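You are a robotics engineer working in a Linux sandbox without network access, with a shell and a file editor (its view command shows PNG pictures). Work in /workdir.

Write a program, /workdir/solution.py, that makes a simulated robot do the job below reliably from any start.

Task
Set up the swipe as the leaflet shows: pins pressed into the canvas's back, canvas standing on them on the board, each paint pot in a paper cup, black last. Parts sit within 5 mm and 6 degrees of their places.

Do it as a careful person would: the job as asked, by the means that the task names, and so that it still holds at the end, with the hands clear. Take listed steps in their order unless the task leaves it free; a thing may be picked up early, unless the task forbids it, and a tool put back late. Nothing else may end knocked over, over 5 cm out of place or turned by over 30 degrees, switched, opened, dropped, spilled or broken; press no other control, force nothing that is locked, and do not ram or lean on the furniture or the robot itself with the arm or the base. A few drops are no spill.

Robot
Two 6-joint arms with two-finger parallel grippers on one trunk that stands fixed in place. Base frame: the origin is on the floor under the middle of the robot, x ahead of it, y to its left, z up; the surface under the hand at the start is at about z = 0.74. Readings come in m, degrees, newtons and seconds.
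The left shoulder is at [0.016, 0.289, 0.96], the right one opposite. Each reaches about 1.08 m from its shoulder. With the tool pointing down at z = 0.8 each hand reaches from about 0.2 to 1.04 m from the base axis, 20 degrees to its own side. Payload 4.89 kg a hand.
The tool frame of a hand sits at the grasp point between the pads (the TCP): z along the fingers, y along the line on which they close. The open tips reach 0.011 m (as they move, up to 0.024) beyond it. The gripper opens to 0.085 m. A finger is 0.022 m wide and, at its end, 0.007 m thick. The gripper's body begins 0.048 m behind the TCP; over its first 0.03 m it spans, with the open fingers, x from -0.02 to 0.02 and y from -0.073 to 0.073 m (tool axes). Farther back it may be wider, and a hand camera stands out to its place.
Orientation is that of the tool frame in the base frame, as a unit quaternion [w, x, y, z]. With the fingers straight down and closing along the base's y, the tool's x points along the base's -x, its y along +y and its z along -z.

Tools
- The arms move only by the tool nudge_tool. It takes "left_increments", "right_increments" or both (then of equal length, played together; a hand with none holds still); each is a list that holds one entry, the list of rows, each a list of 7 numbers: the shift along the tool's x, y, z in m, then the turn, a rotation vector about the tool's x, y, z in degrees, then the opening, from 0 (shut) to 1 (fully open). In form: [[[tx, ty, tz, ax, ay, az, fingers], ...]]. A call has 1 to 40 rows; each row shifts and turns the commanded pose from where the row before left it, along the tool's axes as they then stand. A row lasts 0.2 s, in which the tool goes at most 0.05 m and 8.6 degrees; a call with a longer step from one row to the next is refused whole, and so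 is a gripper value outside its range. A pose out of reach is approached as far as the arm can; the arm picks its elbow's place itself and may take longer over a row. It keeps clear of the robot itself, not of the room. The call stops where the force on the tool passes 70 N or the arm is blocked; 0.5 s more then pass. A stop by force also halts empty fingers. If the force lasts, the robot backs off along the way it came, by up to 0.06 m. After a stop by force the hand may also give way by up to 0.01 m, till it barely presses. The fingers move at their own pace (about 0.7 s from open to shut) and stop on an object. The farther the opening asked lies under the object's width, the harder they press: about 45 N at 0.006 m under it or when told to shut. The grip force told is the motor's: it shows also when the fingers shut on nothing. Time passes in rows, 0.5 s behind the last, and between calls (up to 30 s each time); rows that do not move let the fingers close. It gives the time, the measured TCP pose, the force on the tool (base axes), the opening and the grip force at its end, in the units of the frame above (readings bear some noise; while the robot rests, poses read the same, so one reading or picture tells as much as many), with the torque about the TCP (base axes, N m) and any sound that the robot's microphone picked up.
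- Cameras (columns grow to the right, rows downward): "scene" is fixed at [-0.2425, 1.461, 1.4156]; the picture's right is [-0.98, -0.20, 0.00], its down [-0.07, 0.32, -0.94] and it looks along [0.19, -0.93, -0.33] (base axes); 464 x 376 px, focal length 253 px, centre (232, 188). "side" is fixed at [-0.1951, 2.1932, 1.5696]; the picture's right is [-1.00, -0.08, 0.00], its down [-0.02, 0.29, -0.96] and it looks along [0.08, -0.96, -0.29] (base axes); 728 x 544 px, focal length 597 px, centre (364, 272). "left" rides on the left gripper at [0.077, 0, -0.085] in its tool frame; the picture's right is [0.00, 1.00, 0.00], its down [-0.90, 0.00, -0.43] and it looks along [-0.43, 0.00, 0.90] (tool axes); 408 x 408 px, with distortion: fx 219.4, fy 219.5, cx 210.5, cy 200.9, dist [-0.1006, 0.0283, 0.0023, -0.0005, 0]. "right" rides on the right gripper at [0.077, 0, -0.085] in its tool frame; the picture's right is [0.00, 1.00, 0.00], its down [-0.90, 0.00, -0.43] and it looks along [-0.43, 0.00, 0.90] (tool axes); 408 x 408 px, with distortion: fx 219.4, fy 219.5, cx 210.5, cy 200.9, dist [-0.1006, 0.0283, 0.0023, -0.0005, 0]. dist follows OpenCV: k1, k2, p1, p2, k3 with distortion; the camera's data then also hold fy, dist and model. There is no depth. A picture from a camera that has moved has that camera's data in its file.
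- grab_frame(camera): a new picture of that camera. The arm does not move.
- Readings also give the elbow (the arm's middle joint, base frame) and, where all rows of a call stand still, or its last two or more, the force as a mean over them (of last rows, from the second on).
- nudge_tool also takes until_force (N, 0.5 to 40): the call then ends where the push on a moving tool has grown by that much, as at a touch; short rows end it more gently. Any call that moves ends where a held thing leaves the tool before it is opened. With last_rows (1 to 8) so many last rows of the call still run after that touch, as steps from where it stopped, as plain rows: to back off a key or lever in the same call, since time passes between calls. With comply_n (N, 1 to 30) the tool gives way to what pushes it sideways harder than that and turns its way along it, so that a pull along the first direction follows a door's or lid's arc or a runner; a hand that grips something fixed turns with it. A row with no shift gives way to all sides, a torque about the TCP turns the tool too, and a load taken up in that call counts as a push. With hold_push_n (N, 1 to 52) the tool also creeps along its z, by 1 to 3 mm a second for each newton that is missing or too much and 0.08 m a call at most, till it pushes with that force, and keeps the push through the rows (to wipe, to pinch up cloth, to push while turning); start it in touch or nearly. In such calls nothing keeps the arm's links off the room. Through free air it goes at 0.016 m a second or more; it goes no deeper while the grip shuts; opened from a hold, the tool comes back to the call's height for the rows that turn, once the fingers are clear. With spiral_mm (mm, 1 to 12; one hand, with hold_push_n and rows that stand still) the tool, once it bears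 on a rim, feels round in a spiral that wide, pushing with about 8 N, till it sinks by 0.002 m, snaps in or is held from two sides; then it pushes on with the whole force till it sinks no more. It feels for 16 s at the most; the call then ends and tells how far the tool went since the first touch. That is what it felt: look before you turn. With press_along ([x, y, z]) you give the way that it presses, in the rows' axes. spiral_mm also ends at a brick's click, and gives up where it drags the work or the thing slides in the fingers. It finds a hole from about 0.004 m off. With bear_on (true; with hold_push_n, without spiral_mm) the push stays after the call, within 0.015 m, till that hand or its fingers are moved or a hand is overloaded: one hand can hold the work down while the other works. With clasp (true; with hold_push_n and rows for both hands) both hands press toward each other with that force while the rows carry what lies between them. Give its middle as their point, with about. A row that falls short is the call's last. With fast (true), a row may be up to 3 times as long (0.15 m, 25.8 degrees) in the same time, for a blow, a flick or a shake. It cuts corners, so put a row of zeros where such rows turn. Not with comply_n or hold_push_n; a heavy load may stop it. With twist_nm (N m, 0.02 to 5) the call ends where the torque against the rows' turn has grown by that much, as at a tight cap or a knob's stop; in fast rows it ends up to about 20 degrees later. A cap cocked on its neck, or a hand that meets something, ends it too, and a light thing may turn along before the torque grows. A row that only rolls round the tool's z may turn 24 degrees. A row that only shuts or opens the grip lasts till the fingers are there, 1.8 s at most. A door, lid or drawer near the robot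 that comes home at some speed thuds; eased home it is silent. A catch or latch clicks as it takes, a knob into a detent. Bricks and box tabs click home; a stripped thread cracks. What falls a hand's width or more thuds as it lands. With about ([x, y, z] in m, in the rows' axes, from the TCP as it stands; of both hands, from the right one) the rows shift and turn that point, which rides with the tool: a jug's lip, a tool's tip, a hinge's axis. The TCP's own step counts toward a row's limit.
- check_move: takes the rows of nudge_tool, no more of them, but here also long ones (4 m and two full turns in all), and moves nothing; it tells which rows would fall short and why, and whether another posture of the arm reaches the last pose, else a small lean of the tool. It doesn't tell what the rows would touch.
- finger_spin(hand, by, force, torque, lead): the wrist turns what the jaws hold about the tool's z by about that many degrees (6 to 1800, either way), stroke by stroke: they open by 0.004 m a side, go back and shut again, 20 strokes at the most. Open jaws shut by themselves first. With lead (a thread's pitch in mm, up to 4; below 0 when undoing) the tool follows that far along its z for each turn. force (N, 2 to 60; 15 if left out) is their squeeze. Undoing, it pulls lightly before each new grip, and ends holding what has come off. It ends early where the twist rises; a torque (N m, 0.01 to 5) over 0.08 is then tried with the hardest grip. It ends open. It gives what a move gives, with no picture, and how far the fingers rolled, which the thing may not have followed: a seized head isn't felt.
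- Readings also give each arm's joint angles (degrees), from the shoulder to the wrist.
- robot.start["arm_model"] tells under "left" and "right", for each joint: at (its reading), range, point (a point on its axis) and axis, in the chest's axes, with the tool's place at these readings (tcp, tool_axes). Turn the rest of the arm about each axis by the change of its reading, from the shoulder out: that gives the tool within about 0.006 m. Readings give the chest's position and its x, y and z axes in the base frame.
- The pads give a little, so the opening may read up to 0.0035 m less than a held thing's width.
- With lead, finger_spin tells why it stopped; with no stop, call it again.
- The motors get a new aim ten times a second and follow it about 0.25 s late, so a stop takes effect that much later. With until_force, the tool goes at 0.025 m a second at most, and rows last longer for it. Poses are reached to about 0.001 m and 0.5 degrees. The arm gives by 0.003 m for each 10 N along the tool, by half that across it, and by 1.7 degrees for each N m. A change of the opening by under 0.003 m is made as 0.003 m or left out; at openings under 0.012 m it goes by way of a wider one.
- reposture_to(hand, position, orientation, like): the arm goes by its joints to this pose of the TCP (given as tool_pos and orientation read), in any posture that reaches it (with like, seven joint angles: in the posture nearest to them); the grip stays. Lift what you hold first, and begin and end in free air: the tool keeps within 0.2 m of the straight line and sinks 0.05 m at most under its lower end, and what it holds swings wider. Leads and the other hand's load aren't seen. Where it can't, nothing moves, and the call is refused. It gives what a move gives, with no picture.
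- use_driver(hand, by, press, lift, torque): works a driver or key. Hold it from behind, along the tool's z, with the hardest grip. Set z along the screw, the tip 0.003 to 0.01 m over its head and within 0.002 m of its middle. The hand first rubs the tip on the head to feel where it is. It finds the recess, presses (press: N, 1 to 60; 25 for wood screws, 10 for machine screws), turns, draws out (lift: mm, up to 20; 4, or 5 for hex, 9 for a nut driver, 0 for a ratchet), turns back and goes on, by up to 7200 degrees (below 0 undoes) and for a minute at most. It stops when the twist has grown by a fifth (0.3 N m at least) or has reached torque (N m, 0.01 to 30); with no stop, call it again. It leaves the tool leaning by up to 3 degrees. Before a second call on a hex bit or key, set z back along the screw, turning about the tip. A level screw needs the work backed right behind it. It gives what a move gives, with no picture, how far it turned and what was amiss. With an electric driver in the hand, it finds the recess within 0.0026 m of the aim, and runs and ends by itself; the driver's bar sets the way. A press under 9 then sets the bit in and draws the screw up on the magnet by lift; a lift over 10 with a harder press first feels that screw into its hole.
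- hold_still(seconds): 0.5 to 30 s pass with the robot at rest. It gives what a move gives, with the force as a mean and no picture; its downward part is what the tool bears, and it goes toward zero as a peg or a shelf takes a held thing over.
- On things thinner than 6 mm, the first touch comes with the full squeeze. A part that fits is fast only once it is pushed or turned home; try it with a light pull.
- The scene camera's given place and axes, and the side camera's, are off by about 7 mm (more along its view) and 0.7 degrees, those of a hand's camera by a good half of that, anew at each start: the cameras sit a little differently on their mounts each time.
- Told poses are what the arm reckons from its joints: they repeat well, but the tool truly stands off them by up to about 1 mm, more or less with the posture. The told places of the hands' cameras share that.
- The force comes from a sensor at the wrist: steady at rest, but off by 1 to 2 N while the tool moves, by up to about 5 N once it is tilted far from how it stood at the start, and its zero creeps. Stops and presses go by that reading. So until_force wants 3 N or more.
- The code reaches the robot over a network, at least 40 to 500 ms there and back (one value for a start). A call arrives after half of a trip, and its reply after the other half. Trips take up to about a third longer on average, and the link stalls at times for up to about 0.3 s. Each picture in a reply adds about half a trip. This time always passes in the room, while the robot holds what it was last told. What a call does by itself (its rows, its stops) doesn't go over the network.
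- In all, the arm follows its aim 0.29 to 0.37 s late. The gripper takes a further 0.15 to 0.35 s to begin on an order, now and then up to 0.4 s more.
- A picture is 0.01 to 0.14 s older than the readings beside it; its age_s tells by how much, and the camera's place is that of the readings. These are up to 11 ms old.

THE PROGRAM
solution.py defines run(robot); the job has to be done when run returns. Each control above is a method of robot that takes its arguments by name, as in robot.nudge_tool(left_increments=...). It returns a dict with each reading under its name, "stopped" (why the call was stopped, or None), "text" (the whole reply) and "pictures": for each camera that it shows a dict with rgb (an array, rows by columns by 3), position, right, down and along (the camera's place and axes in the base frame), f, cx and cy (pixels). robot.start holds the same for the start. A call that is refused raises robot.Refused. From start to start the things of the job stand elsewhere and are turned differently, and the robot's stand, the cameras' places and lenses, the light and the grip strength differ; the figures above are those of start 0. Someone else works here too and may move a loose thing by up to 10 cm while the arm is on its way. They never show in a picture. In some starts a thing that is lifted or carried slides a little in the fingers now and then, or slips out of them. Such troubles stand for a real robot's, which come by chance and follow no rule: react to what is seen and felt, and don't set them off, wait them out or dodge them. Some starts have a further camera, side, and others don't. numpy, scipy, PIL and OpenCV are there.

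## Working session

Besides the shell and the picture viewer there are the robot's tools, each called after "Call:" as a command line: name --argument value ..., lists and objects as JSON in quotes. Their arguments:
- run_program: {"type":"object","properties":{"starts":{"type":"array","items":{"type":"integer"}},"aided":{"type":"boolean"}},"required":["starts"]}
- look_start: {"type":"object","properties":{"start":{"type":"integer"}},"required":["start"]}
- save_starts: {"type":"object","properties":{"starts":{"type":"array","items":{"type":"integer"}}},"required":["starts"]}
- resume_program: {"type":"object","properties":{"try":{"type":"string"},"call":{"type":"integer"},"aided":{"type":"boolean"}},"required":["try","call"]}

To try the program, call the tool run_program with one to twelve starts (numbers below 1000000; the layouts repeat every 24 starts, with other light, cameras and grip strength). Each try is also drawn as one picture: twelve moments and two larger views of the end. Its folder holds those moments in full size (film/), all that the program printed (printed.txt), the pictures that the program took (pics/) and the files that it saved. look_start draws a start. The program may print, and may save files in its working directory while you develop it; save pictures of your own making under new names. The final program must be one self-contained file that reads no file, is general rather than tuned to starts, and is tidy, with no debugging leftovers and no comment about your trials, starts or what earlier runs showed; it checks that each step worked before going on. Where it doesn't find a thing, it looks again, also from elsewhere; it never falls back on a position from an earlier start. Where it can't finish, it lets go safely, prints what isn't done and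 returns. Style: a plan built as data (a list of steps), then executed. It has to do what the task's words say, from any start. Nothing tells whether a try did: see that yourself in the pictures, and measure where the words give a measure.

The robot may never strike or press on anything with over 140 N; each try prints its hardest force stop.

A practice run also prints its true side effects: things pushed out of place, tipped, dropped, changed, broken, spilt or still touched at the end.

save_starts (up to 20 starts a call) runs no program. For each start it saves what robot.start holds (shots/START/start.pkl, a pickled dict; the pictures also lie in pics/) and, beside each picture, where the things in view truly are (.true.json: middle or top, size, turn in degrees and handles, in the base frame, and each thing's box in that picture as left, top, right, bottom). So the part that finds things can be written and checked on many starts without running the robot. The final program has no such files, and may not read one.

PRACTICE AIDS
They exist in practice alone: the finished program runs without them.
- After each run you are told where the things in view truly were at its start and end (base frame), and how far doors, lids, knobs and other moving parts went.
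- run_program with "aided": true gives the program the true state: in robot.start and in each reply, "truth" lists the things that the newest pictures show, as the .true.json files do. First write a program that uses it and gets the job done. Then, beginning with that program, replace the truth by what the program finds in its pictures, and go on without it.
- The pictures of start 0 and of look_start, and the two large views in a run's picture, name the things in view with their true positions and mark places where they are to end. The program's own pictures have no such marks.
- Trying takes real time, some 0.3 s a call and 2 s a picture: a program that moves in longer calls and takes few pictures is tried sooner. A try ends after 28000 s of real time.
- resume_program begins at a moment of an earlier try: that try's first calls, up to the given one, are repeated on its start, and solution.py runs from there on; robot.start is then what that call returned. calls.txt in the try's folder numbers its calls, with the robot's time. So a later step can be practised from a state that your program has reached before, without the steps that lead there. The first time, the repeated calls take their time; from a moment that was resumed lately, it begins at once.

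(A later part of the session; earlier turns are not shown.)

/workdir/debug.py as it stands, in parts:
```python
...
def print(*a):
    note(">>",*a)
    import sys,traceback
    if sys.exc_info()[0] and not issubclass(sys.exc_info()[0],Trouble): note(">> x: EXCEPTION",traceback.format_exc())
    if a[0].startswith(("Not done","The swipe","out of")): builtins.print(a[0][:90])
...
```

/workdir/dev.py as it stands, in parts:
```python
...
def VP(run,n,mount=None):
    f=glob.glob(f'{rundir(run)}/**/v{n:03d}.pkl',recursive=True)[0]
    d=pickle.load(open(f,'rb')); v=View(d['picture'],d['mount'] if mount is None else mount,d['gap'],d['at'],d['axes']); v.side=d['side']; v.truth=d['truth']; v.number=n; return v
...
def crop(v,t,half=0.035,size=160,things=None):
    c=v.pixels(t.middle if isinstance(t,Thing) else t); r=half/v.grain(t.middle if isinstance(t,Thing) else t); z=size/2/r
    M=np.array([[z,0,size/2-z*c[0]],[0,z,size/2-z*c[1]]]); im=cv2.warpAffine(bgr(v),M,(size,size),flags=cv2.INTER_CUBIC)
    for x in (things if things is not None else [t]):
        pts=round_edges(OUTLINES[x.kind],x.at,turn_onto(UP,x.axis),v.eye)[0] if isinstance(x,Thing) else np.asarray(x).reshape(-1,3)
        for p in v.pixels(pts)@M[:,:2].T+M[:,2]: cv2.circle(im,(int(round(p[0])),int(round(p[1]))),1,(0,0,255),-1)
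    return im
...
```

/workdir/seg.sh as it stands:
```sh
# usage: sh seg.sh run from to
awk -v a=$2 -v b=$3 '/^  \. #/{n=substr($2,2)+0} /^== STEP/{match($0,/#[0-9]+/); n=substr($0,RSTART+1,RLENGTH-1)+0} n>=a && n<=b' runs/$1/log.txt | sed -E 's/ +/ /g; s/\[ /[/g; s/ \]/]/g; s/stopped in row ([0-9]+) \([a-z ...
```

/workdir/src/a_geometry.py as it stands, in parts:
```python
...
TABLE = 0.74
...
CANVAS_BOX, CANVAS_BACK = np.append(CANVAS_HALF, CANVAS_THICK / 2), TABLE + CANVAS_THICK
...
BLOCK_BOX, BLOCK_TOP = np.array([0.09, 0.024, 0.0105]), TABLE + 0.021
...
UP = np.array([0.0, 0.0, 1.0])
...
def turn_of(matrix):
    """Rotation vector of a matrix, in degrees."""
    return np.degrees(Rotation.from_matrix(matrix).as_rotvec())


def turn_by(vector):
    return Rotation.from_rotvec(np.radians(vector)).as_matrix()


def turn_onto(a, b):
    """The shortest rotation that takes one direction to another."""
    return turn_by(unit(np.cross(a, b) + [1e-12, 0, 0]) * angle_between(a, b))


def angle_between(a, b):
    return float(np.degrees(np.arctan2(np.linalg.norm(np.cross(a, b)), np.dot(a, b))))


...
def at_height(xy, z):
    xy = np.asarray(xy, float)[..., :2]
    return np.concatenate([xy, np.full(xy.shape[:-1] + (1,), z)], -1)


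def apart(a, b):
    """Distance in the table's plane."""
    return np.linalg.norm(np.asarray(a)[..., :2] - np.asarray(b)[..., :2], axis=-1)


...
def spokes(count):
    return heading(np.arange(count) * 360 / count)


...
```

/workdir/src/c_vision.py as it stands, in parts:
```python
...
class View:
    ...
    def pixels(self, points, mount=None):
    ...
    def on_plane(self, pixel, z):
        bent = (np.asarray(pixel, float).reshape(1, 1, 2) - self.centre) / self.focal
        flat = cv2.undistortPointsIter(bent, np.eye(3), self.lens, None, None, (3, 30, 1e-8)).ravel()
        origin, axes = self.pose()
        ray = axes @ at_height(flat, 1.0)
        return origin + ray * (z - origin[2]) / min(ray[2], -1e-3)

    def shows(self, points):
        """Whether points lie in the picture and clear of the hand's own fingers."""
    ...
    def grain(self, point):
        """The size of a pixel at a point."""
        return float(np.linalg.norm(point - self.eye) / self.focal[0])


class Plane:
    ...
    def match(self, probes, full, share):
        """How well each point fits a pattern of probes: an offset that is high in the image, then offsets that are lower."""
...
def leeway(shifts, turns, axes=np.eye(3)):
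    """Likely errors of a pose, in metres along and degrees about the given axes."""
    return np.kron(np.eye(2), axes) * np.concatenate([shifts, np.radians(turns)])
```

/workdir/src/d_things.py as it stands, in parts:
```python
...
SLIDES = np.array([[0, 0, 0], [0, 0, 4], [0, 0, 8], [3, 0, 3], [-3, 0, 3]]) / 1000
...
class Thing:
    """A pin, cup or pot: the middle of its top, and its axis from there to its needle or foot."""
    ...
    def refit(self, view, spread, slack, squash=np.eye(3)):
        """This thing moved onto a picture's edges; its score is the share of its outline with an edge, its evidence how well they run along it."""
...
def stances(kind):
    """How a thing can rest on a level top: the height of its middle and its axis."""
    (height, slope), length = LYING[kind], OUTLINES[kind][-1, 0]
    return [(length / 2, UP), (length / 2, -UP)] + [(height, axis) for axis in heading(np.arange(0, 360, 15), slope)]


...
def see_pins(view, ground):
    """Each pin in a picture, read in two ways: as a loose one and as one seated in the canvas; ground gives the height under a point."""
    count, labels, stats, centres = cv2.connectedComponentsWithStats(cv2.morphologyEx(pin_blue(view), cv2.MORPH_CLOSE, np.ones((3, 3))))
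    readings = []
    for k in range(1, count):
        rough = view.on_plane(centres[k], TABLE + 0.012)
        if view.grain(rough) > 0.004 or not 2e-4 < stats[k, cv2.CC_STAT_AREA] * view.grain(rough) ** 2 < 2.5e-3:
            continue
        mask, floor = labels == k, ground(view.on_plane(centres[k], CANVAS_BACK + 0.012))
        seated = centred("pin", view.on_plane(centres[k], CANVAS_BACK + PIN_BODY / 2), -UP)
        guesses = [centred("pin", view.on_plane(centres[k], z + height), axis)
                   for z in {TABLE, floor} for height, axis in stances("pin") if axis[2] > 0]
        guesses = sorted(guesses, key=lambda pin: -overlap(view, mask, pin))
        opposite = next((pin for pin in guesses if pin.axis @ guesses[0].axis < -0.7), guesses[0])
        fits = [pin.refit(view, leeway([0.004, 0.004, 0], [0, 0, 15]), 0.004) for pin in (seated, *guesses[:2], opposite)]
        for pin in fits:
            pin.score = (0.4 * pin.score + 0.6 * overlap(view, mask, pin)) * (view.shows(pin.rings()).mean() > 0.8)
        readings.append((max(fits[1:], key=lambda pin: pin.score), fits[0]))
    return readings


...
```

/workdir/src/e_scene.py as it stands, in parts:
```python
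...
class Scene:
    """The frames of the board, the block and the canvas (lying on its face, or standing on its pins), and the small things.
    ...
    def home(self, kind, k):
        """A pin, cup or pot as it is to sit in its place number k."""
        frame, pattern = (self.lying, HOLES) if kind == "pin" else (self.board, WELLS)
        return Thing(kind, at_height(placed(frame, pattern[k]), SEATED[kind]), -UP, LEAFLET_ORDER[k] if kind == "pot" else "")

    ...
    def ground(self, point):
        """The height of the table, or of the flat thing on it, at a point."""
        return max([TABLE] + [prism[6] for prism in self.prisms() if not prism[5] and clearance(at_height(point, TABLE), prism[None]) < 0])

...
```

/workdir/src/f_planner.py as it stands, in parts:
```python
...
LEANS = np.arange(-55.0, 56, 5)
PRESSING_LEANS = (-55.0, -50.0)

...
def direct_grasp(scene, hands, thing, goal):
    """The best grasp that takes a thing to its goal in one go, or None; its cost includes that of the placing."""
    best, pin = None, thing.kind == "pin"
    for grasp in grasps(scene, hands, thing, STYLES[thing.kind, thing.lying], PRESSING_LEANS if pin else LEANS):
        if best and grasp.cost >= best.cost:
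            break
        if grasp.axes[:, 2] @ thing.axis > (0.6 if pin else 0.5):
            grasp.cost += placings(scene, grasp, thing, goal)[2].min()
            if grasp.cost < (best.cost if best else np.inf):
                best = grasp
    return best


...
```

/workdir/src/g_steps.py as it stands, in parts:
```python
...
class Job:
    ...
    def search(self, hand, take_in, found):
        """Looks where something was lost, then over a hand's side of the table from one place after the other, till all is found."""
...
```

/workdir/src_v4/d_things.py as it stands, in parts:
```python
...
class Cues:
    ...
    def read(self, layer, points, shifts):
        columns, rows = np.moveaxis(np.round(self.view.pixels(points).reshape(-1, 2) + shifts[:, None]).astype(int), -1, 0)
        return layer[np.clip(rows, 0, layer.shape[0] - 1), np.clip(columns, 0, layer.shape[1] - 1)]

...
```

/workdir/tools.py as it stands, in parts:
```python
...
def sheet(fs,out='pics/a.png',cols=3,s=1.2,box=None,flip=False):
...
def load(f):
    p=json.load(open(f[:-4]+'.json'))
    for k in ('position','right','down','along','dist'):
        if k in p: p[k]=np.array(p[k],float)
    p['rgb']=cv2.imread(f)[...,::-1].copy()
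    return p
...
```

View /workdir/pics/a.png

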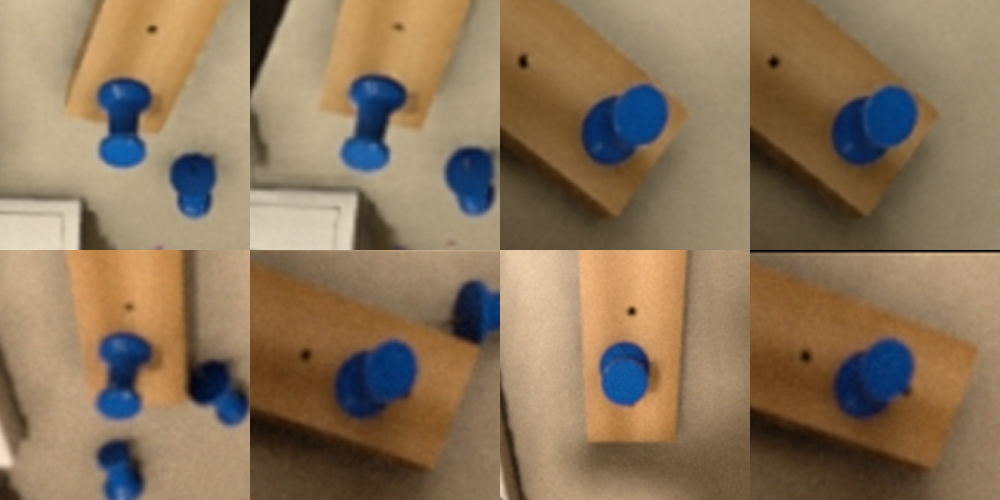

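```bash
cd /workdir && python - <<'E'
def sub(f,a,b,n=1):
    s=open(f).read(); assert s.count(a)==n,(f,a,s.count(a)); open(f,'w').write(s.replace(a,b))
D,F='src/d_things.py','src/f_planner.py'
sub(D,'''        mask, floor = labels == k, ground(view.on_plane(centres[k], CANVAS_BACK + 0.012))
''','''        mask, floors = labels == k, {ground(view.on_plane(centres[k], CANVAS_BACK + 0.012) + 0.005 * way) for way in spokes(4)}
''')
sub(D,'''                   for z in {TABLE, floor} for height, axis in stances("pin") if axis[2] > 0]
''','''                   for z in floors | {TABLE} for height, axis in stances("pin") if axis[2] > 0 or z == BLOCK_TOP]
''')
sub(F,'PRESSING_LEANS = (-55.0, -50.0)','# The leans for taking a pin so that it can be pressed in, by whether it lies on its side.\nPRESSING_LEANS = {True: (-55.0, -50.0), False: (35.0, 40.0, 45.0)}')
sub(F,'PRESSING_LEANS if pin else LEANS','PRESSING_LEANS[thing.lying] if pin else LEANS')
E
cat > t5.py <<'E'
from dev import *
class H: 
    def __init__(s,side): s.side=side
hands=[H('left'),H('right')]
for run,p in (('026_start43',[0.926,0.386,0.776]),('026_start47',[0.846,0.347,0.776]),('025_start20',[0.814,0.361,0.776])):
    st=pickle.load(open(sorted(glob.glob(f'runs/{run}/s*.pkl'))[3],'rb'))
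    sc=Scene(); vars(sc).update(st['scene']); sc.loose=[]
    for n in range(10,30 if run[2]=='6' else 13):
        v=VP(run,n)
        if v.gap<0.06: continue
        for pin,seated in see_pins(v,sc.ground):
            if apart(v.pixels(pin.middle),v.pixels(np.array(p)))<10: print(run,n,pin.at,pin.axis,round(pin.score,2),round(seated.score,2),round(v.grain(pin.at)*1000,1))
    pin=Thing('pin',at_height(p,0.792),-UP); sc.loose=[pin]
    for k in range(4):
        g=direct_grasp(sc,hands,pin,sc.home('pin',k)); print(g and (g.hand.side,round(g.cost,1),g.axes[:,2]))
E
python t5.py; sh seg.sh 026_start39 28 75 170 | grep -v "^ \. .*g0.08" | cut -c1-150
```

```text
026_start43 10 [0.9547 0.412  0.7502] [-0.734  -0.6735  0.0872] 0.83 0.79 2.5
026_start43 11 [0.9563 0.3855 0.7502] [-0.9962  0.0094  0.0872] 0.67 0.78 2.1
026_start43 12 [0.9247 0.3852 0.7917] [ 0. -0. -1.] 0.84 0.84 1.3
026_start43 15 [0.9248 0.3847 0.7917] [-0. -0. -1.] 0.83 0.82 1.5
026_start43 18 [0.9259 0.3865 0.7917] [-0. -0. -1.] 0.91 0.91 1.3
026_start43 22 [0.925  0.3858 0.7917] [ 0. -0. -1.] 0.9 0.89 0.8
026_start43 27 [0.926  0.3862 0.7917] [ 0. -0. -1.] 0.92 0.91 1.3
026_start43 28 [0.9249 0.3863 0.7917] [-0. -0. -1.] 0.88 0.88 0.8
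('left', np.float64(2.2), array([ 0.5649, -0.0996, -0.8192]))
('left', np.float64(2.2), array([ 0.5649, -0.0996, -0.8192]))
('left', np.float64(6.2), array([ 0.5649, -0.0996, -0.8192]))
('left', np.float64(2.2), array([ 0.5649, -0.0996, -0.8192]))
026_start47 10 [0.8704 0.3721 0.7502] [-0.673  -0.7345  0.0872] 0.79 0.72 2.3
026_start47 11 [0.846  0.3462 0.7917] [ 0. -0. -1.] 0.79 0.79 1.8
026_start47 12 [0.8468 0.3455 0.7917] [ 0. -0. -1.] 0.8 0.79 1.3
026_start47 15 [0.8713 0.3397 0.74  ] [0. 0. 1.] 0.0 0.0 1.7
026_start47 18 [0.8471 0.3461 0.7917] [-0. -0. -1.] 0.87 0.86 1.3
026_start47 22 [0.8454 0.345  0.7502] [ 0.79   -0.6068  0.0872] 0.72 0.81 1.2
026_start47 25 [0.8473 0.3462 0.7917] [-0. -0. -1.] 0.87 0.87 1.3
026_start47 26 [0.846  0.3466 0.7917] [-0. -0. -1.] 0.7 0.72 0.8
('left', np.float64(2.2), array([ 0.5736,  0.    , -0.8192]))
('left', np.float64(2.2), array([ 0.5736,  0.    , -0.8192]))
('left', np.float64(6.2), array([ 0.5736,  0.    , -0.8192]))
('left', np.float64(2.1), array([ 0.5736,  0.    , -0.8192]))
025_start20 10 [0.8139 0.3605 0.7917] [-0. -0. -1.] 0.85 0.85 2.0
025_start20 11 [0.8137 0.3606 0.7917] [-0. -0. -1.] 0.89 0.89 1.7
025_start20 12 [0.8136 0.3613 0.7917] [ 0. -0. -1.] 0.87 0.87 1.1
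('left', np.float64(2.2), array([ 0.539 ,  0.1962, -0.8192]))
('left', np.float64(2.2), array([ 0.539 ,  0.1962, -0.8192]))
('left', np.float64(6.2), array([ 0.539 ,  0.1962, -0.8192]))
('left', np.float64(2.2), array([ 0.539 ,  0.1962, -0.8192]))
 . #29 92.6 l [0.6633 0.3997 0.8052] e[-1.5 0.1 -0.1] F[-1. -0.1 2.8] g0.038 0.1 
 . #30 95.7 l [0.6637 0.3997 0.7653] e[-1.1 0.1 -0.1] F[-0.8 -0.1 3.] g0.038 0.1 
 . #31 97.5 l [0.6637 0.3996 0.7653] e[-1.1 -0. -0.1] F[-0.9 0.1 2.8] g0.0195 20.3 
 . #32 104.5 l [0.9702 0.1392 0.8238] e[-0.9 0.6 -0.3] F[-0.2 -0.3 2.8] g0.0195 20.2 
 look v014 left
 tight [-0.2706 0.2023 -0.7326] 0.5 0.76 0.0195 20.2
 TRUTH pin prior-true [2.3 -0.9 -1.8] tilt 0 6 seen-true [2. -0.6 -2.5] 0
 hole [0.9831 0.1282 0.762] [0.9832 0.1284 0.793]
 . #34 106.8 l [0.9716 0.1385 0.8157] e[-0.6 0.7 0.2] F[-1.1 0. 3.] g0.0195 20.2 
 . #35 108.5 l [0.9714 0.1385 0.8148] e[-0.4 0.7 -0.1] F[-1.4 -0.1 3.1] g0.0195 20.8 
 . #36 126.3 l [0.9694 0.1351 0.8029] e[-2.4 -2.7 -12.] F[0.2 2.6 9.4] g0.0195 19.7 the left tool went since the first touch: [-0.0021, -0.0035, -0.00
 pressed False [-1.8471 -3.3638 -9.254] 126.3 None
 . #37 128.7 l [0.9682 0.1334 0.8199] e[-1.2 -1.7 -4.3] F[-0.8 0.1 2.6] g0.0195 19.4 
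>> pin 1 pressed into the canvas: the pin doesn't go in
 look v015 left
 tight [-0.6266 -0.0105 -0.9043] 0.24 0.19 0.0195 19.4
 TRUTH pin prior-true [9.5 -2.2 0.7] tilt 0 21 seen-true [8.8 -2.2 -0.2] 0
 . #39 138.3 l [0.7022 0.378 0.7886] e[-0.8 -1. -1.7] F[-0.9 -1.9 -1.7] g0.0195 19.0 
 look v016 left
 tight [-0.2621 -0.113 -0.4454] 0.16 0.18 0.0195 19.0
 TRUTH pin prior-true [9.3 -1.7 0.9] tilt 96 75 seen-true [9.1 -1.9 0.4] 95
 . #41 140.6 l [0.7029 0.3792 0.7856] e[-1.1 -0.6 -1.4] F[-0.5 -1.9 -1.3] g0.0195 20.0 
 . #42 142.9 l [0.703 0.3793 0.7729] e[-1. -0.5 14.2] F[-0.7 -2.4 -1.7] g0.0195 19.6 @7 the force on the too
 . #43 144.5 l [0.703 0.3794 0.773] e[0. 0.1 0.1] F[-0.7 -2.4 -1.6] g0.0304 0.0 
 . #44 146.7 l [0.703 0.3792 0.8135] e[0. -0.1 0.6] F[-1. -2.1 -2.1] g0.0304 0.1 
 . #45 148.7 l [0.7024 0.3791 0.8535] e[-0.6 -0.2 0.6] F[-0.5 -2.4 -2.5] g0.0304 0.1 
 look v017 left
 holes [0.8528 0.1637 -1.863] ['empty', 'empty', 'empty', 'empty'] [(array([0.9429, 0.2866]), 0.85), (array([1.0255, -0.0702]), 0.73), (array([1.052 ,
== STEP pin 1 pressed into the canvas #47 real 198 cpu 13
 look v018 left
 plan pin [0.7049 0.3792 0.7502] [-0.634 -0.7684 0.0872] 0.81
 ('left', 0.038, 3.2, 50) None
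 . #50 168.0 l [0.7099 0.3844 0.8058] e[0.4 -0.4 0.5] F[-0.8 -2.8 -1.7] g0.0387 0.1 
 look v019 left
 hover pin [-0.0625 -0.0661 0.] 0.39354273456949346 0.95 0.79
 . #52 171.8 l [0.7097 0.3844 0.7661] e[0.2 -0.4 1.3] F[-0.9 -2.1 -1.5] g0.0387 0.1 
 . #53 174.1 l [0.7097 0.3844 0.7661] e[0.2 -0.4 1.3] F[-0.8 -2.4 -1.7] g0.02 20.3 
 . #54 179.6 l [0.9743 0.1188 0.8254] e[0.4 0.1 1.6] F[-0.6 0.5 4.] g0.02 20.5 
 look v020 left
 tight [-0.0012 -0.1717 -0.1333] 0.61 0.86 0.02 20.5
 TRUTH pin prior-true [1.3 0.6 -0.8] tilt 0 5 seen-true [1.3 0.4 -0.9] 0
 hole [0.9905 0.1222 0.762] [0.99 0.1223 0.793]
 . #56 182.1 l [0.9744 0.1187 0.8145] e[0.5 -0.2 1.4] F[-0.6 0.5 3.8] g0.02 20.7 
 . #57 199.9 l [0.97 0.1215 0.8029] e[-3.9 2.6 -10.2] F[-2.7 0.9 12.1] g0.0195 19.6 the left tool went since the first touch: [-0.0041, 0.0029, -0.008
 pressed False [-4.287 2.4825 -8.7866] 199.9 None
 . #58 202.3 l [0.9702 0.1217 0.8184] e[0.2 0.2 -5.3] F[-0.6 0.7 2.8] g0.0195 18.9 
>> pin 1 pressed into the canvas: the pin doesn't go in
 look v021 left
 tight [-3.8378 0.0492 1.6636] 0.53 0.35 0.0195 18.9
 TRUTH pin prior-true [8.6 -0.6 1.6] tilt 0 18 seen-true [4.7 -0.5 3.4] 1
 . #60 209.1 l [0.709 0.3762 0.7894] e[1.9 1.2 -1.6] F[-0.5 -2.7 -2.2] g0.0195 19.5 
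 look v022 left
 tight [-3.5782 0.1284 2.124] 0.25 0.19 0.0195 19.5
 TRUTH pin prior-true [8.3 -0.9 2.5] tilt 96 78 seen-true [4.7 -0.6 4.6] 96
 . #62 211.4 l [0.707 0.3749 0.7864] e[1.7 1.2 -1.2] F[-0.5 -2. -2.7] g0.0195 19.8 
 . #63 213.7 l [0.7069 0.3748 0.7726] e[1.6 1.1 13.4] F[-1.1 -2.5 -2.8] g0.0195 19.9 @7 the force on the too
 . #64 215.3 l [0.707 0.3749 0.7728] e[0.1 0.1 0.2] F[-0.9 -2.1 -2.9] g0.0304 0.1 
 . #65 217.5 l [0.7072 0.3751 0.8125] e[0.3 0.3 -0.1] F[-0.6 -2. -3.1] g0.0304 0.1 
 . #66 219.5 l [0.7064 0.3749 0.8528] e[-0.5 0.1 0.2] F[-0.7 -2.1 -2.4] g0.0304 0.2 
 look v023 left
 holes [0.8566 0.1678 -0.5883] ['empty', 'empty', 'empty', 'empty'] [(array([0.9434, 0.2865]), 0.87), (array([1.0259, -0.0711]), 0.8), (array([1.052 ,
== STEP pin 1 pressed into the canvas #68 real 283 cpu 15
 look v024 left
 plan pin [0.7082 0.3758 0.7502] [-0.7739 -0.6273 0.0872] 0.79
 ('left', 0.038, 3.4, 50) None
 . #71 238.2 l [0.7136 0.381 0.8058] e[-0.2 0.7 0.5] F[-0.4 -2.1 -2.6] g0.0385 0.1 
 look v025 left
 hover pin [-0.1758 -0.2358 0.] 0.26712359911386835 0.94 0.77
 . #73 242.1 l [0.7133 0.3807 0.7657] e[-0.5 0.4 0.9] F[-0.5 -2.1 -2.2] g0.0385 0.1 
 . #74 243.9 l [0.7133 0.3807 0.7657] e[-0.5 0.4 0.9] F[-0.6 -2. -2.5] g0.0195 19.9 
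 . #75 249.7 l [0.9778 0.1297 0.8256] e[-0.8 -0.5 1.6] F[-1.4 0. 3.7] g0.0195 20.4 
 look v026 left
 tight [0.1182 0.2978 -0.046] 0.71 0.9 0.0195 20.4
 TRUTH pin prior-true [0.2 -1.1 -1.2] tilt 0 4 seen-true [0.3 -0.6 -1.2] 1
 hole [0.9948 0.1295 0.762] [0.9947 0.1294 0.793]
```

```bash
cd /workdir && cat > pinheld.py <<'E'
from dev import *
import re
def cases():
    out=[]
    for f in sorted(glob.glob('runs/0*/log.txt')):
        if int(f[5:8])<17: continue
        L=open(f).read().split('\n'); run=f.split('/')[1]
        for i,l in enumerate(L):
            m=re.match(r'\s+TRUTH pin prior-true \[(.*?)\] tilt (\d+) (\d+)',l)
            if m and int(m[2])<8:
                n=int(next(re.search(r'v(\d+)',x)[1] for x in L[i::-1] if 'look v' in x))
                v=VP(run,n); d=np.array(m[1].split(),float)/1000
                t=min((t for t in v.truth if 'push pin' in t['name']),key=lambda t:np.linalg.norm(t['centre']-v.tool_at))
                c=np.array(t['centre']); 
                nxt=next((x for x in L[i:i+9] if 'pressed ' in x and 'STEP' not in x and '>>' not in x),'')
                out.append((run,n,c+v.tool_axes@d+UP*0.022,c,t['tilt'],nxt.split()[1] if nxt else '',v.gap))
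    return out
if __name__=='__main__':
    cs=cases(); pickle.dump(cs,open('pinheld.pkl','wb')); print(len(cs),Counter((c[4],c[5]) for c in cs))
E
python pinheld.py; cat > t6.py <<'E'
from dev import *
cs=pickle.load(open('pinheld.pkl','rb'))
def held(view,thing,tilt,swings):
    axes=view.tool_axes
    spread=leeway([0.0007,0.0005,0.001],[1,tilt,1],axes)
    fits=[replace(thing,at=thing.at+axes@s).refit(view,spread,0.004) for s in SLIDES]
    fits+=[replace(thing,axis=turn_by(axes[:,1]*a)@thing.axis).refit(view,spread,0.004) for a in swings]
    return max(fits,key=lambda fit:fit.score+fit.evidence-40*np.linalg.norm(fit.at-thing.at))
ims=[]
for name,tilt,sw in (('now',1,()),('free3',3,()),('free6',6,()),('multi',2,(-16,-8,-4,4,8,16)),('multi5',5,(-16,-8,8,16))):
    E=[]
    for run,n,at,c,tl,res,gap in cs:
        v=VP(run,n); f=held(v,Thing('pin',at,-UP),tilt,sw)
        E.append([tl,angle_between(f.axis,-UP),f.score,f.evidence,*((f.at+f.axis*0.022-c)@v.tool_axes*1000),turn_of(turn_onto(-UP,f.axis))@v.tool_axes[:,1]])
        if name=='multi5' and (tl>=4 or len(ims)<3) : ims.append(crop(v,f,0.03,200))
    E=np.array(E); P=lambda x:np.round(np.percentile(x,[0,10,50,90,100]),2)
    print(name,'tilt err',P(E[:,1]-E[:,0]),'score',P(E[:,2]),'centre err',P(np.linalg.norm(E[:,4:7],axis=1)),'swing',P(E[:,7]))
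    print('    ',[(int(e[0]),round(e[7],1),round(e[2],2)) for e in E.tolist() if e[0]>=4])
sheet(ims[:18],cols=6,s=1)
E
python t6.py
```

```text
143 Counter({(1, 'True'): 62, (2, 'True'): 33, (0, 'True'): 19, (3, 'True'): 6, (1, ''): 5, (5, 'False'): 3, (6, 'False'): 2, (4, 'True'): 2, (2, ''): 2, (18, ''): 2, (6, ''): 2, (26, ''): 1, (26, 'False'): 1, (29, ''): 1, (21, ''): 1, (4, 'False'): 1})
now tilt err [-28.73  -3.79  -0.83   0.14   0.49] score [0.1  0.61 0.75 0.92 1.  ] centre err [0.06 0.41 0.87 1.84 9.95] swing [-0.51 -0.18 -0.07  0.02  0.16]
     [(5, 0.1, 0.82), (26, -0.1, 0.1), (26, 0.0, 0.19), (6, 0.1, 0.96), (29, 0.0, 0.32), (4, 0.0, 0.43), (4, 0.1, 0.54), (6, -0.2, 0.5), (21, -0.2, 0.22), (5, -0.2, 0.63), (18, -0.3, 0.38), (4, -0.1, 0.71), (6, -0.3, 0.61), (6, -0.2, 0.73), (5, -0.2, 0.89), (18, -0.2, 0.51)]
free3 tilt err [-28.69  -2.57  -0.54   0.48   1.5 ] score [0.14 0.66 0.78 0.93 1.  ] centre err [ 0.13  0.34  0.89  2.17 12.38] swing [-6.06 -1.29 -0.52  0.23  1.68]
     [(5, 0.7, 0.82), (26, -2.8, 0.14), (26, -2.8, 0.27), (6, 0.8, 0.96), (29, 0.2, 0.18), (4, 0.2, 0.43), (4, 0.5, 0.51), (6, -2.3, 0.7), (21, -1.5, 0.22), (5, -2.2, 0.71), (18, -2.2, 0.33), (4, -1.5, 0.83), (6, -2.9, 0.82), (6, -1.5, 0.72), (5, -6.1, 0.95), (18, -2.4, 0.67)]
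free6 tilt err [-27.97  -1.79  -0.1    1.46   4.08] score [0.21 0.66 0.79 0.92 1.  ] centre err [ 0.11  0.42  0.86  2.33 14.38] swing [-16.77  -2.63  -1.03   0.69   4.08]
     [(5, 2.1, 0.82), (26, -7.1, 0.41), (26, -7.9, 0.21), (6, 2.8, 0.88), (29, -1.0, 0.33), (4, 1.8, 0.61), (4, 3.9, 0.73), (6, -5.0, 0.7), (21, -2.5, 0.35), (5, -4.6, 0.77), (18, -6.9, 0.27), (4, -3.0, 0.88), (6, -4.3, 0.56), (6, -3.0, 0.73), (5, -3.2, 0.92), (18, -16.8, 0.89)]
multi tilt err [-17.02  -1.54   1.64   3.22   5.81] score [0.2  0.68 0.82 0.96 1.  ] centre err [ 0.15  0.55  1.19  2.36 14.86] swing [-16.51  -4.04  -3.39   0.18  16.44]
     [(5, 3.8, 0.89), (26, -9.0, 0.28), (26, -16.3, 0.36), (6, 0.4, 0.96), (29, -16.1, 0.2), (4, 4.1, 0.51), (4, -3.4, 0.55), (6, -7.9, 0.87), (21, -4.5, 0.35), (5, -7.8, 0.86), (18, 16.4, 0.27), (4, -3.9, 0.88), (6, -1.6, 0.76), (6, -7.7, 0.88), (5, -4.1, 1.0), (18, -16.5, 0.91)]
multi5 tilt err [-20.16  -1.26   0.83   3.7    6.63] score [0.25 0.68 0.83 0.96 1.  ] centre err [ 0.15  0.47  1.17  2.48 17.02] swing [-29.48  -5.77  -1.8    1.39  17.31]
     [(5, 4.7, 0.89), (26, -5.8, 0.4), (26, -29.5, 0.46), (6, 5.5, 0.85), (29, -25.0, 0.45), (4, 1.1, 0.62), (4, -3.8, 0.55), (6, -7.8, 0.87), (21, 17.3, 0.25), (5, -7.1, 0.86), (18, -14.7, 0.36), (4, -5.2, 0.88), (6, -3.5, 0.62), (6, -6.9, 0.86), (5, -6.3, 0.97), (18, -17.9, 0.94)]
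```

View /workdir/pics/a.png

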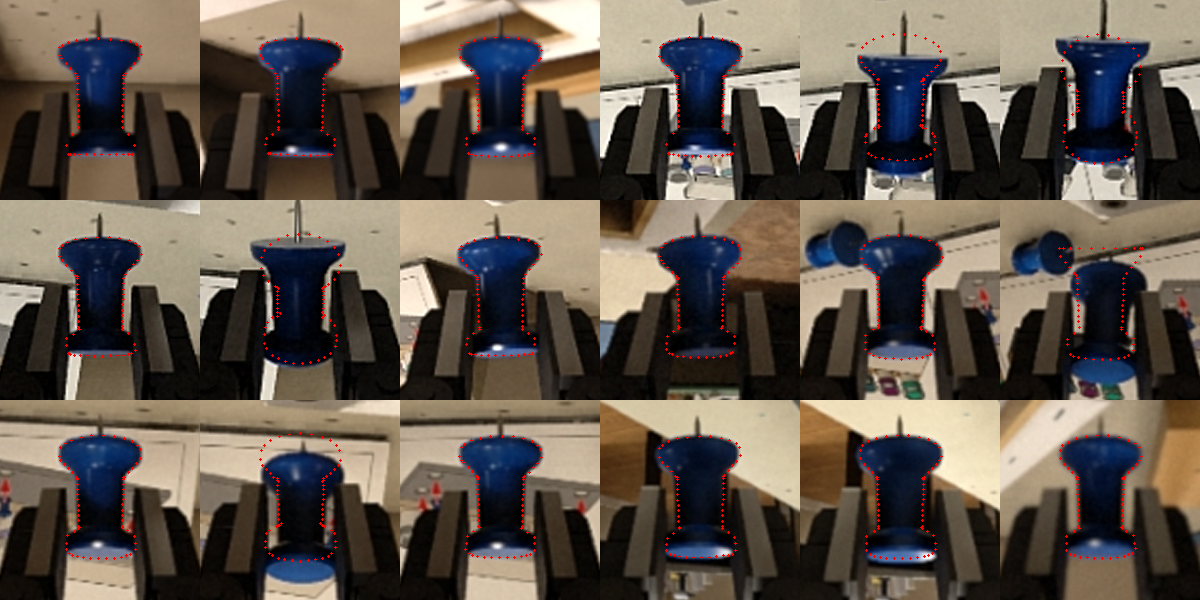

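```bash
cd /workdir; sh seg.sh 026_start39 75 84 260 | cut -c1-260; grep -h "pressed [TF]" runs/02[0-6]*/log.txt | tr -d '[]' | awk '{print $2, int($5*2-0.5)/2}' | sort | uniq -c; python - <<'E'
from dev import *
for n in (27,45,50,52):
    v=VP('026_start39',n); print(n,[(t['centre'],t['tilt']) for t in v.truth if 'push pin' in t['name'] or 'canvas' in t['name']])
E
```

```text
 . #75 249.7 l [0.9778 0.1297 0.8256] e[-0.8 -0.5 1.6] F[-1.4 0. 3.7] g0.0195 20.4 
 look v026 left
 tight [0.1182 0.2978 -0.046] 0.71 0.9 0.0195 20.4
 TRUTH pin prior-true [0.2 -1.1 -1.2] tilt 0 4 seen-true [0.3 -0.6 -1.2] 1
 hole [0.9948 0.1295 0.762] [0.9947 0.1294 0.793]
 . #77 252.2 l [0.9783 0.1299 0.815] e[-1. -0.1 1.6] F[-0.8 -0.3 3.9] g0.0195 20.0 
 . #78 268.7 l [0.9762 0.1292 0.7911] e[-3.1 -0.8 -22.3] F[-2.3 0.1 6.8] g0.0195 19.4 @3 it sank and bears ag the left tool went since the first touch: [-0.0024, -0.0006, -0.0208]
 pressed False [-2.3503 -0.3456 -20.9005] 268.7 @3 it sank and bears again, or is held from two sides
 . #79 270.3 l [0.9763 0.1293 0.7901] e[0.1 0.1 -1.] F[-1.1 0. 4.2] g0.0304 0.1 
 . #80 272.5 l [0.9758 0.1293 0.8304] e[-0.4 0.1 -0.7] F[-0.8 0.5 3.3] g0.0304 0.1 
 . #81 278.0 l [0.8614 0.1469 0.9693] e[-0.7 -0.4 -0.8] F[0.1 0.1 -0.7] g0.0853 0.0 
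 look v027 left
 holes [0.8582 0.1674 -0.6409] ['empty', 'empty', 'pin', 'empty'] [(array([0.9431, 0.2863]), 0.86), (array([1.0257, -0.0711]), 0.79), (array([1.052 , 0.0162]), 0.67)]
== STEP pin 2 pressed into the canvas #82 real 345 cpu 17
 . #83 283.5 l [0.9744 0.2888 0.8848] e[-0.8 0.2 -0.6] F[-0.2 0.5 0.8] g0.0853 0.0 
 look v028 left
 plan pin [0.9432 0.2866 0.7502] [0.9957 0.0319 0.0872] 0.81
 None (7.6, 'left', (-55, -40, 40, 55), 10, array([0.6927, 0.345 , 0.7502]), array([-0.1415, -0.9861, 0.0872]))
      1 False -1.5
      1 False -21
      1 False -9
      1 False -9.5
      1 True -13
      5 True -13.5
     12 True -14
     12 True -14.5
      3 True -15
      1 True -16
      2 True -16.5
      3 True -17
      1 True -17.5
      4 True -18
      2 True -18.5
      1 True -19
      1 True -19.5
      1 True -20
      7 True -20.5
     16 True -21
     15 True -21.5
     11 True -22
      6 True -22.5
      2 True -23
      1 True -23.5
27 [([0.858, 0.168, 0.751], 0), ([0.965, 0.288, 0.752], 95), ([0.996, 0.13, 0.776], 1), ([1.05, 0.038, 0.752], 95), ([1.02, -0.05, 0.752], 95)]
45 [([0.858, 0.168, 0.751], 0), ([0.997, 0.204, 0.771], 0), ([0.996, 0.13, 0.776], 1), ([0.719, 0.133, 0.771], 0), ([0.683, 0.324, 0.752], 95)]
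50 [([0.746, 0.001, 0.864], 1), ([0.784, -0.137, 0.883], 1), ([0.71, -0.138, 0.889], 0), ([0.708, 0.139, 0.885], 1), ([0.782, 0.14, 0.884], 1)]
52 [([0.802, -0.09, 0.796], 179), ([0.838, 0.049, 0.779], 179), ([0.764, 0.049, 0.774], 179), ([0.765, -0.228, 0.774], 179), ([0.839, -0.228, 0.774], 179)]
```

```bash
cd /workdir && for a in "43 62 72" "43 96 100" "43 116 123" "46 42 52" "46 108 116" "46 136 143"; do set -- $a; echo "--- $1"; sh seg.sh 026_start$1 $2 $3 150 | grep -v "^ \. \|look v\|holes\|slab"; done; grep -h -m1 "snap" runs/026_start33/log.txt | cut -c1-400; grep -n "snap" runs/026_start33/calls.txt | head -3
```

```text
--- 43
 plan pin [0.9315 0.4754 0.7502] [0.0629 -0.9942 0.0872] 0.88
 ('left', 0.038, 3.5, 50) None
 hover pin [0.8113 -0.5154 0.] 0.6802502590145317 0.95 0.77
 tight [-0.983 -0.204 3.307] 0.86 0.92 0.0195 22.5
 TRUTH pin prior-true [-0.5 0.2 0.2] tilt 0 1 seen-true [-1.5 -0.1 3.5] 0
 hole [1.0013 0.2945 0.762] [1.0006 0.2942 0.793]
>> pin 2 pressed into the canvas: the pin has slid in the fingers
 tight [-0.1488 0.2624 0.1011] 0.89 0.85 0.0195 22.5
 TRUTH pin prior-true [-1.5 -0.1 3.5] tilt 0 1 seen-true [-1.6 0.2 3.5] 0
--- 43
== STEP pin 3 pressed into the canvas #99 real 341 cpu 19
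 plan pin [0.9267 0.3859 0.74] [0. 0. 1.] 0.7
 None None
>> pin 3 pressed into the canvas: there is no way to take the pin
--- 43
 plan pin [0.6856 0.1449 0.7502] [0.3094 0.9469 0.0872] 0.85
 ('left', 0.038, 3.6, 50) None
 hover pin [0.6935 0.192 0.] 0.2535968952039926 0.98 0.86
 tight [-0.8253 -0.7862 2.9965] 0.79 0.65 0.0195 22.1
 TRUTH pin prior-true [0.8 0.6 -1.3] tilt 0 6 seen-true [-0.1 -0.5 1.8] 1
 hole [0.7231 0.2234 0.762] [0.7228 0.2246 0.793]
>> pin 3 pressed into the canvas: the pin has slid in the fingers
 tight [0.0122 -0.1744 -0.2588] 0.73 0.65 0.0195 22.1
 TRUTH pin prior-true [-0.1 -0.5 1.8] tilt 1 6 seen-true [-0.2 -0.7 1.6] 1
--- 46
 pressed True [-0.1323 0.4141 -13.0842] 133.6 @3 it sank and bears again, or is held from two sides
== STEP pin 2 pressed into the canvas #48 real 191 cpu 18
 plan pin [0.9306 0.429 0.7502] [-0.9233 -0.3741 0.0872] 0.73
 None (5.4, 'left', (0,), 5, array([0.9303, 0.3593, 0.7502]), array([0.7857, -0.6125, 0.0872]))
 hover pin [0.447 0.0832 0.] 0.35412764500793026 0.31 0.25
>> pin 2 pressed into the canvas: the pin is no longer where it was
--- 46
 pressed True [-0.8719 -0.5518 -13.7974] 305.9 @3 it sank and bears again, or is held from two sides
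== STEP pin 4 pressed into the canvas #112 real 391 cpu 27
 plan pin [0.9296 0.429 0.7502] [-0.9089 -0.4079 0.0872] 0.74
 None (6.7, 'left', (0,), 5, array([0.6564, 0.4464, 0.7502]), array([-0.9089, -0.4079, 0.0872]))
 hover pin [0.8732 0.3468 0.] 2.652246547306277 0.45 0.24
>> pin 4 pressed into the canvas: the pin is no longer where it was
--- 46
 tight [0.044 -0.1767 -0.0287] 0.89 0.91 0.0197 38.6
 TRUTH pin prior-true [0.6 0.3 -1.2] tilt 0 5 seen-true [0.6 0.1 -1.1] 0
 hole [0.7005 0.2875 0.762] [0.6998 0.2877 0.793]
 pressed False [-3.7117 4.1169 -1.7237] 407.1 None
>> pin 4 pressed into the canvas: the pin doesn't go in
 tight [-3.6257 -0.0888 2.0269] 0.56 0.69 0.0197 38.3
 TRUTH pin prior-true [3.9 0.1 -2.7] tilt 0 18 seen-true [0.2 0. -0.7] 1
  . #35 103.8 l [0.9666 0.2633 0.7953] e[  0.5   0.1 -19.7] F[-1.8 -0.5  2.6] g0.0196 26.0 stopped in row 3 (left hand): it sank and bears ag the left tool went since the first touch: [0.0007, -0.0003, -0.0125] heard: snap
```

```bash
cd /workdir && python - <<'E'
from dev import *
import re
ims=[]
for run,p in (('026_start46',[0.91,0.421,0.757]),('026_start38',[0.888,0.458,0.757])):
    p=np.array(p); k=0
    for n in range(10,50):
        v=VP(run,n); T=[t for t in v.truth if 'push pin' in t['name'] and np.linalg.norm(p-t['centre'])<0.003]
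        if T and v.shows(p) and v.grain(p)<0.0013 and k<6:
            R=[pin for pin,_ in see_pins(v,lambda p:TABLE) if apart(pin.middle,p)<0.03]
            print(run,n,T[0]['tilt'],round(v.gap,3),[(r.at,r.axis,round(r.score,2)) for r in R])
            ims.append(crop(v,p,0.045,200,things=R)); k+=1
sheet(ims,cols=6,s=1)
E
grep -n "plan pin \[0.9\|hover pin" runs/026_start38/log.txt runs/026_start46/log.txt | cut -c1-140
```

```text
026_start46 21 110 0.085 [(array([0.9306, 0.429 , 0.7502]), array([-0.9233, -0.3741,  0.0872]), np.float64(0.73))]
026_start46 22 110 0.038 [(array([0.9309, 0.4301, 0.7502]), array([-0.865 , -0.4941,  0.0872]), np.float64(0.57))]
026_start46 27 110 0.085 [(array([0.9311, 0.4302, 0.7502]), array([-0.9538, -0.2875,  0.0872]), np.float64(0.69))]
026_start46 38 110 0.085 [(array([0.9296, 0.429 , 0.7502]), array([-0.9089, -0.4079,  0.0872]), np.float64(0.74))]
026_start46 39 110 0.027 [(array([0.9309, 0.4292, 0.7502]), array([-0.9373, -0.3375,  0.0872]), np.float64(0.56))]
026_start46 41 110 0.085 [(array([0.9305, 0.4295, 0.7502]), array([-0.9039, -0.4187,  0.0872]), np.float64(0.84))]
026_start38 15 111 0.085 [(array([0.9103, 0.4568, 0.7502]), array([-0.9517,  0.2943,  0.0872]), np.float64(0.52))]
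026_start38 16 111 0.05 [(array([0.9102, 0.4581, 0.7502]), array([-0.996 , -0.0182,  0.0872]), np.float64(0.6))]
026_start38 20 111 0.019 [(array([0.907 , 0.4528, 0.7502]), array([-0.4808,  0.8725,  0.0872]), np.float64(0.67))]
026_start38 22 111 0.085 [(array([0.9106, 0.4572, 0.7502]), array([-0.9925, -0.0859,  0.0872]), np.float64(0.76))]
026_start38 23 111 0.038 [(array([0.9106, 0.4595, 0.7502]), array([-0.9445, -0.3168,  0.0872]), np.float64(0.65))]
026_start38 24 111 0.019 [(array([0.9032, 0.4571, 0.7502]), array([-0.9957, -0.0301,  0.0872]), np.float64(0.67))]
runs/026_start38/log.txt:38:   hover pin [-0.1188 -0.6967  0.    ] 0.6164771585107167 1.0 0.84
runs/026_start38/log.txt:63:   hover pin [-0.1123 -0.1551  0.    ] 0.33138033479215656 0.82 0.73
runs/026_start38/log.txt:81:   hover pin [0.0918 0.2973 0.    ] 0.03482344681279142 1.0 0.82
runs/026_start38/log.txt:104:   hover pin [-0.1379 -0.12    0.    ] 0.0839716213700639 0.96 0.81
runs/026_start38/log.txt:122:   hover pin [-0.0021 -0.3161  0.    ] 0.36486059529955694 0.95 0.77
runs/026_start38/log.txt:149:   hover pin [0.3502 0.219  0.    ] 2.951506592369808 0.44 0.32
runs/026_start38/log.txt:167:   hover pin [ 0.1065 -0.0024  0.    ] 0.613983731834922 0.92 0.79
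runs/026_start46/log.txt:50:   hover pin [0.6552 0.5152 0.    ] 0.33922319575863075 0.97 0.84
runs/026_start46/log.txt:73:   hover pin [0.447  0.0832 0.    ] 0.35412764500793026 0.31 0.25
runs/026_start46/log.txt:86:   hover pin [ 0.6163 -0.6063  0.    ] 0.4985018043519493 0.67 0.77
runs/026_start46/log.txt:105:   hover pin [ 0.629  -1.0451  0.    ] 0.8680708469307229 0.67 0.78
runs/026_start46/log.txt:129:   hover pin [0.5281 0.5167 0.    ] 0.11704800713110805 0.73 0.77
runs/026_start46/log.txt:146:   hover pin [ 0.1824 -0.439   0.    ] 0.20855050540045406 0.87 0.76
runs/026_start46/log.txt:171:   hover pin [0.8732 0.3468 0.    ] 2.652246547306277 0.45 0.24
runs/026_start46/log.txt:184:   hover pin [0.5821 0.1198 0.    ] 2.708878582141758 0.42 0.26
runs/026_start46/log.txt:202:   hover pin [ 0.0446 -0.7689  0.    ] 0.05957400087223112 0.85 0.78
runs/026_start46/log.txt:236:   hover pin [-0.0695 -0.2411  0.    ] 7.16136810640335e-05 0.82 0.77
```

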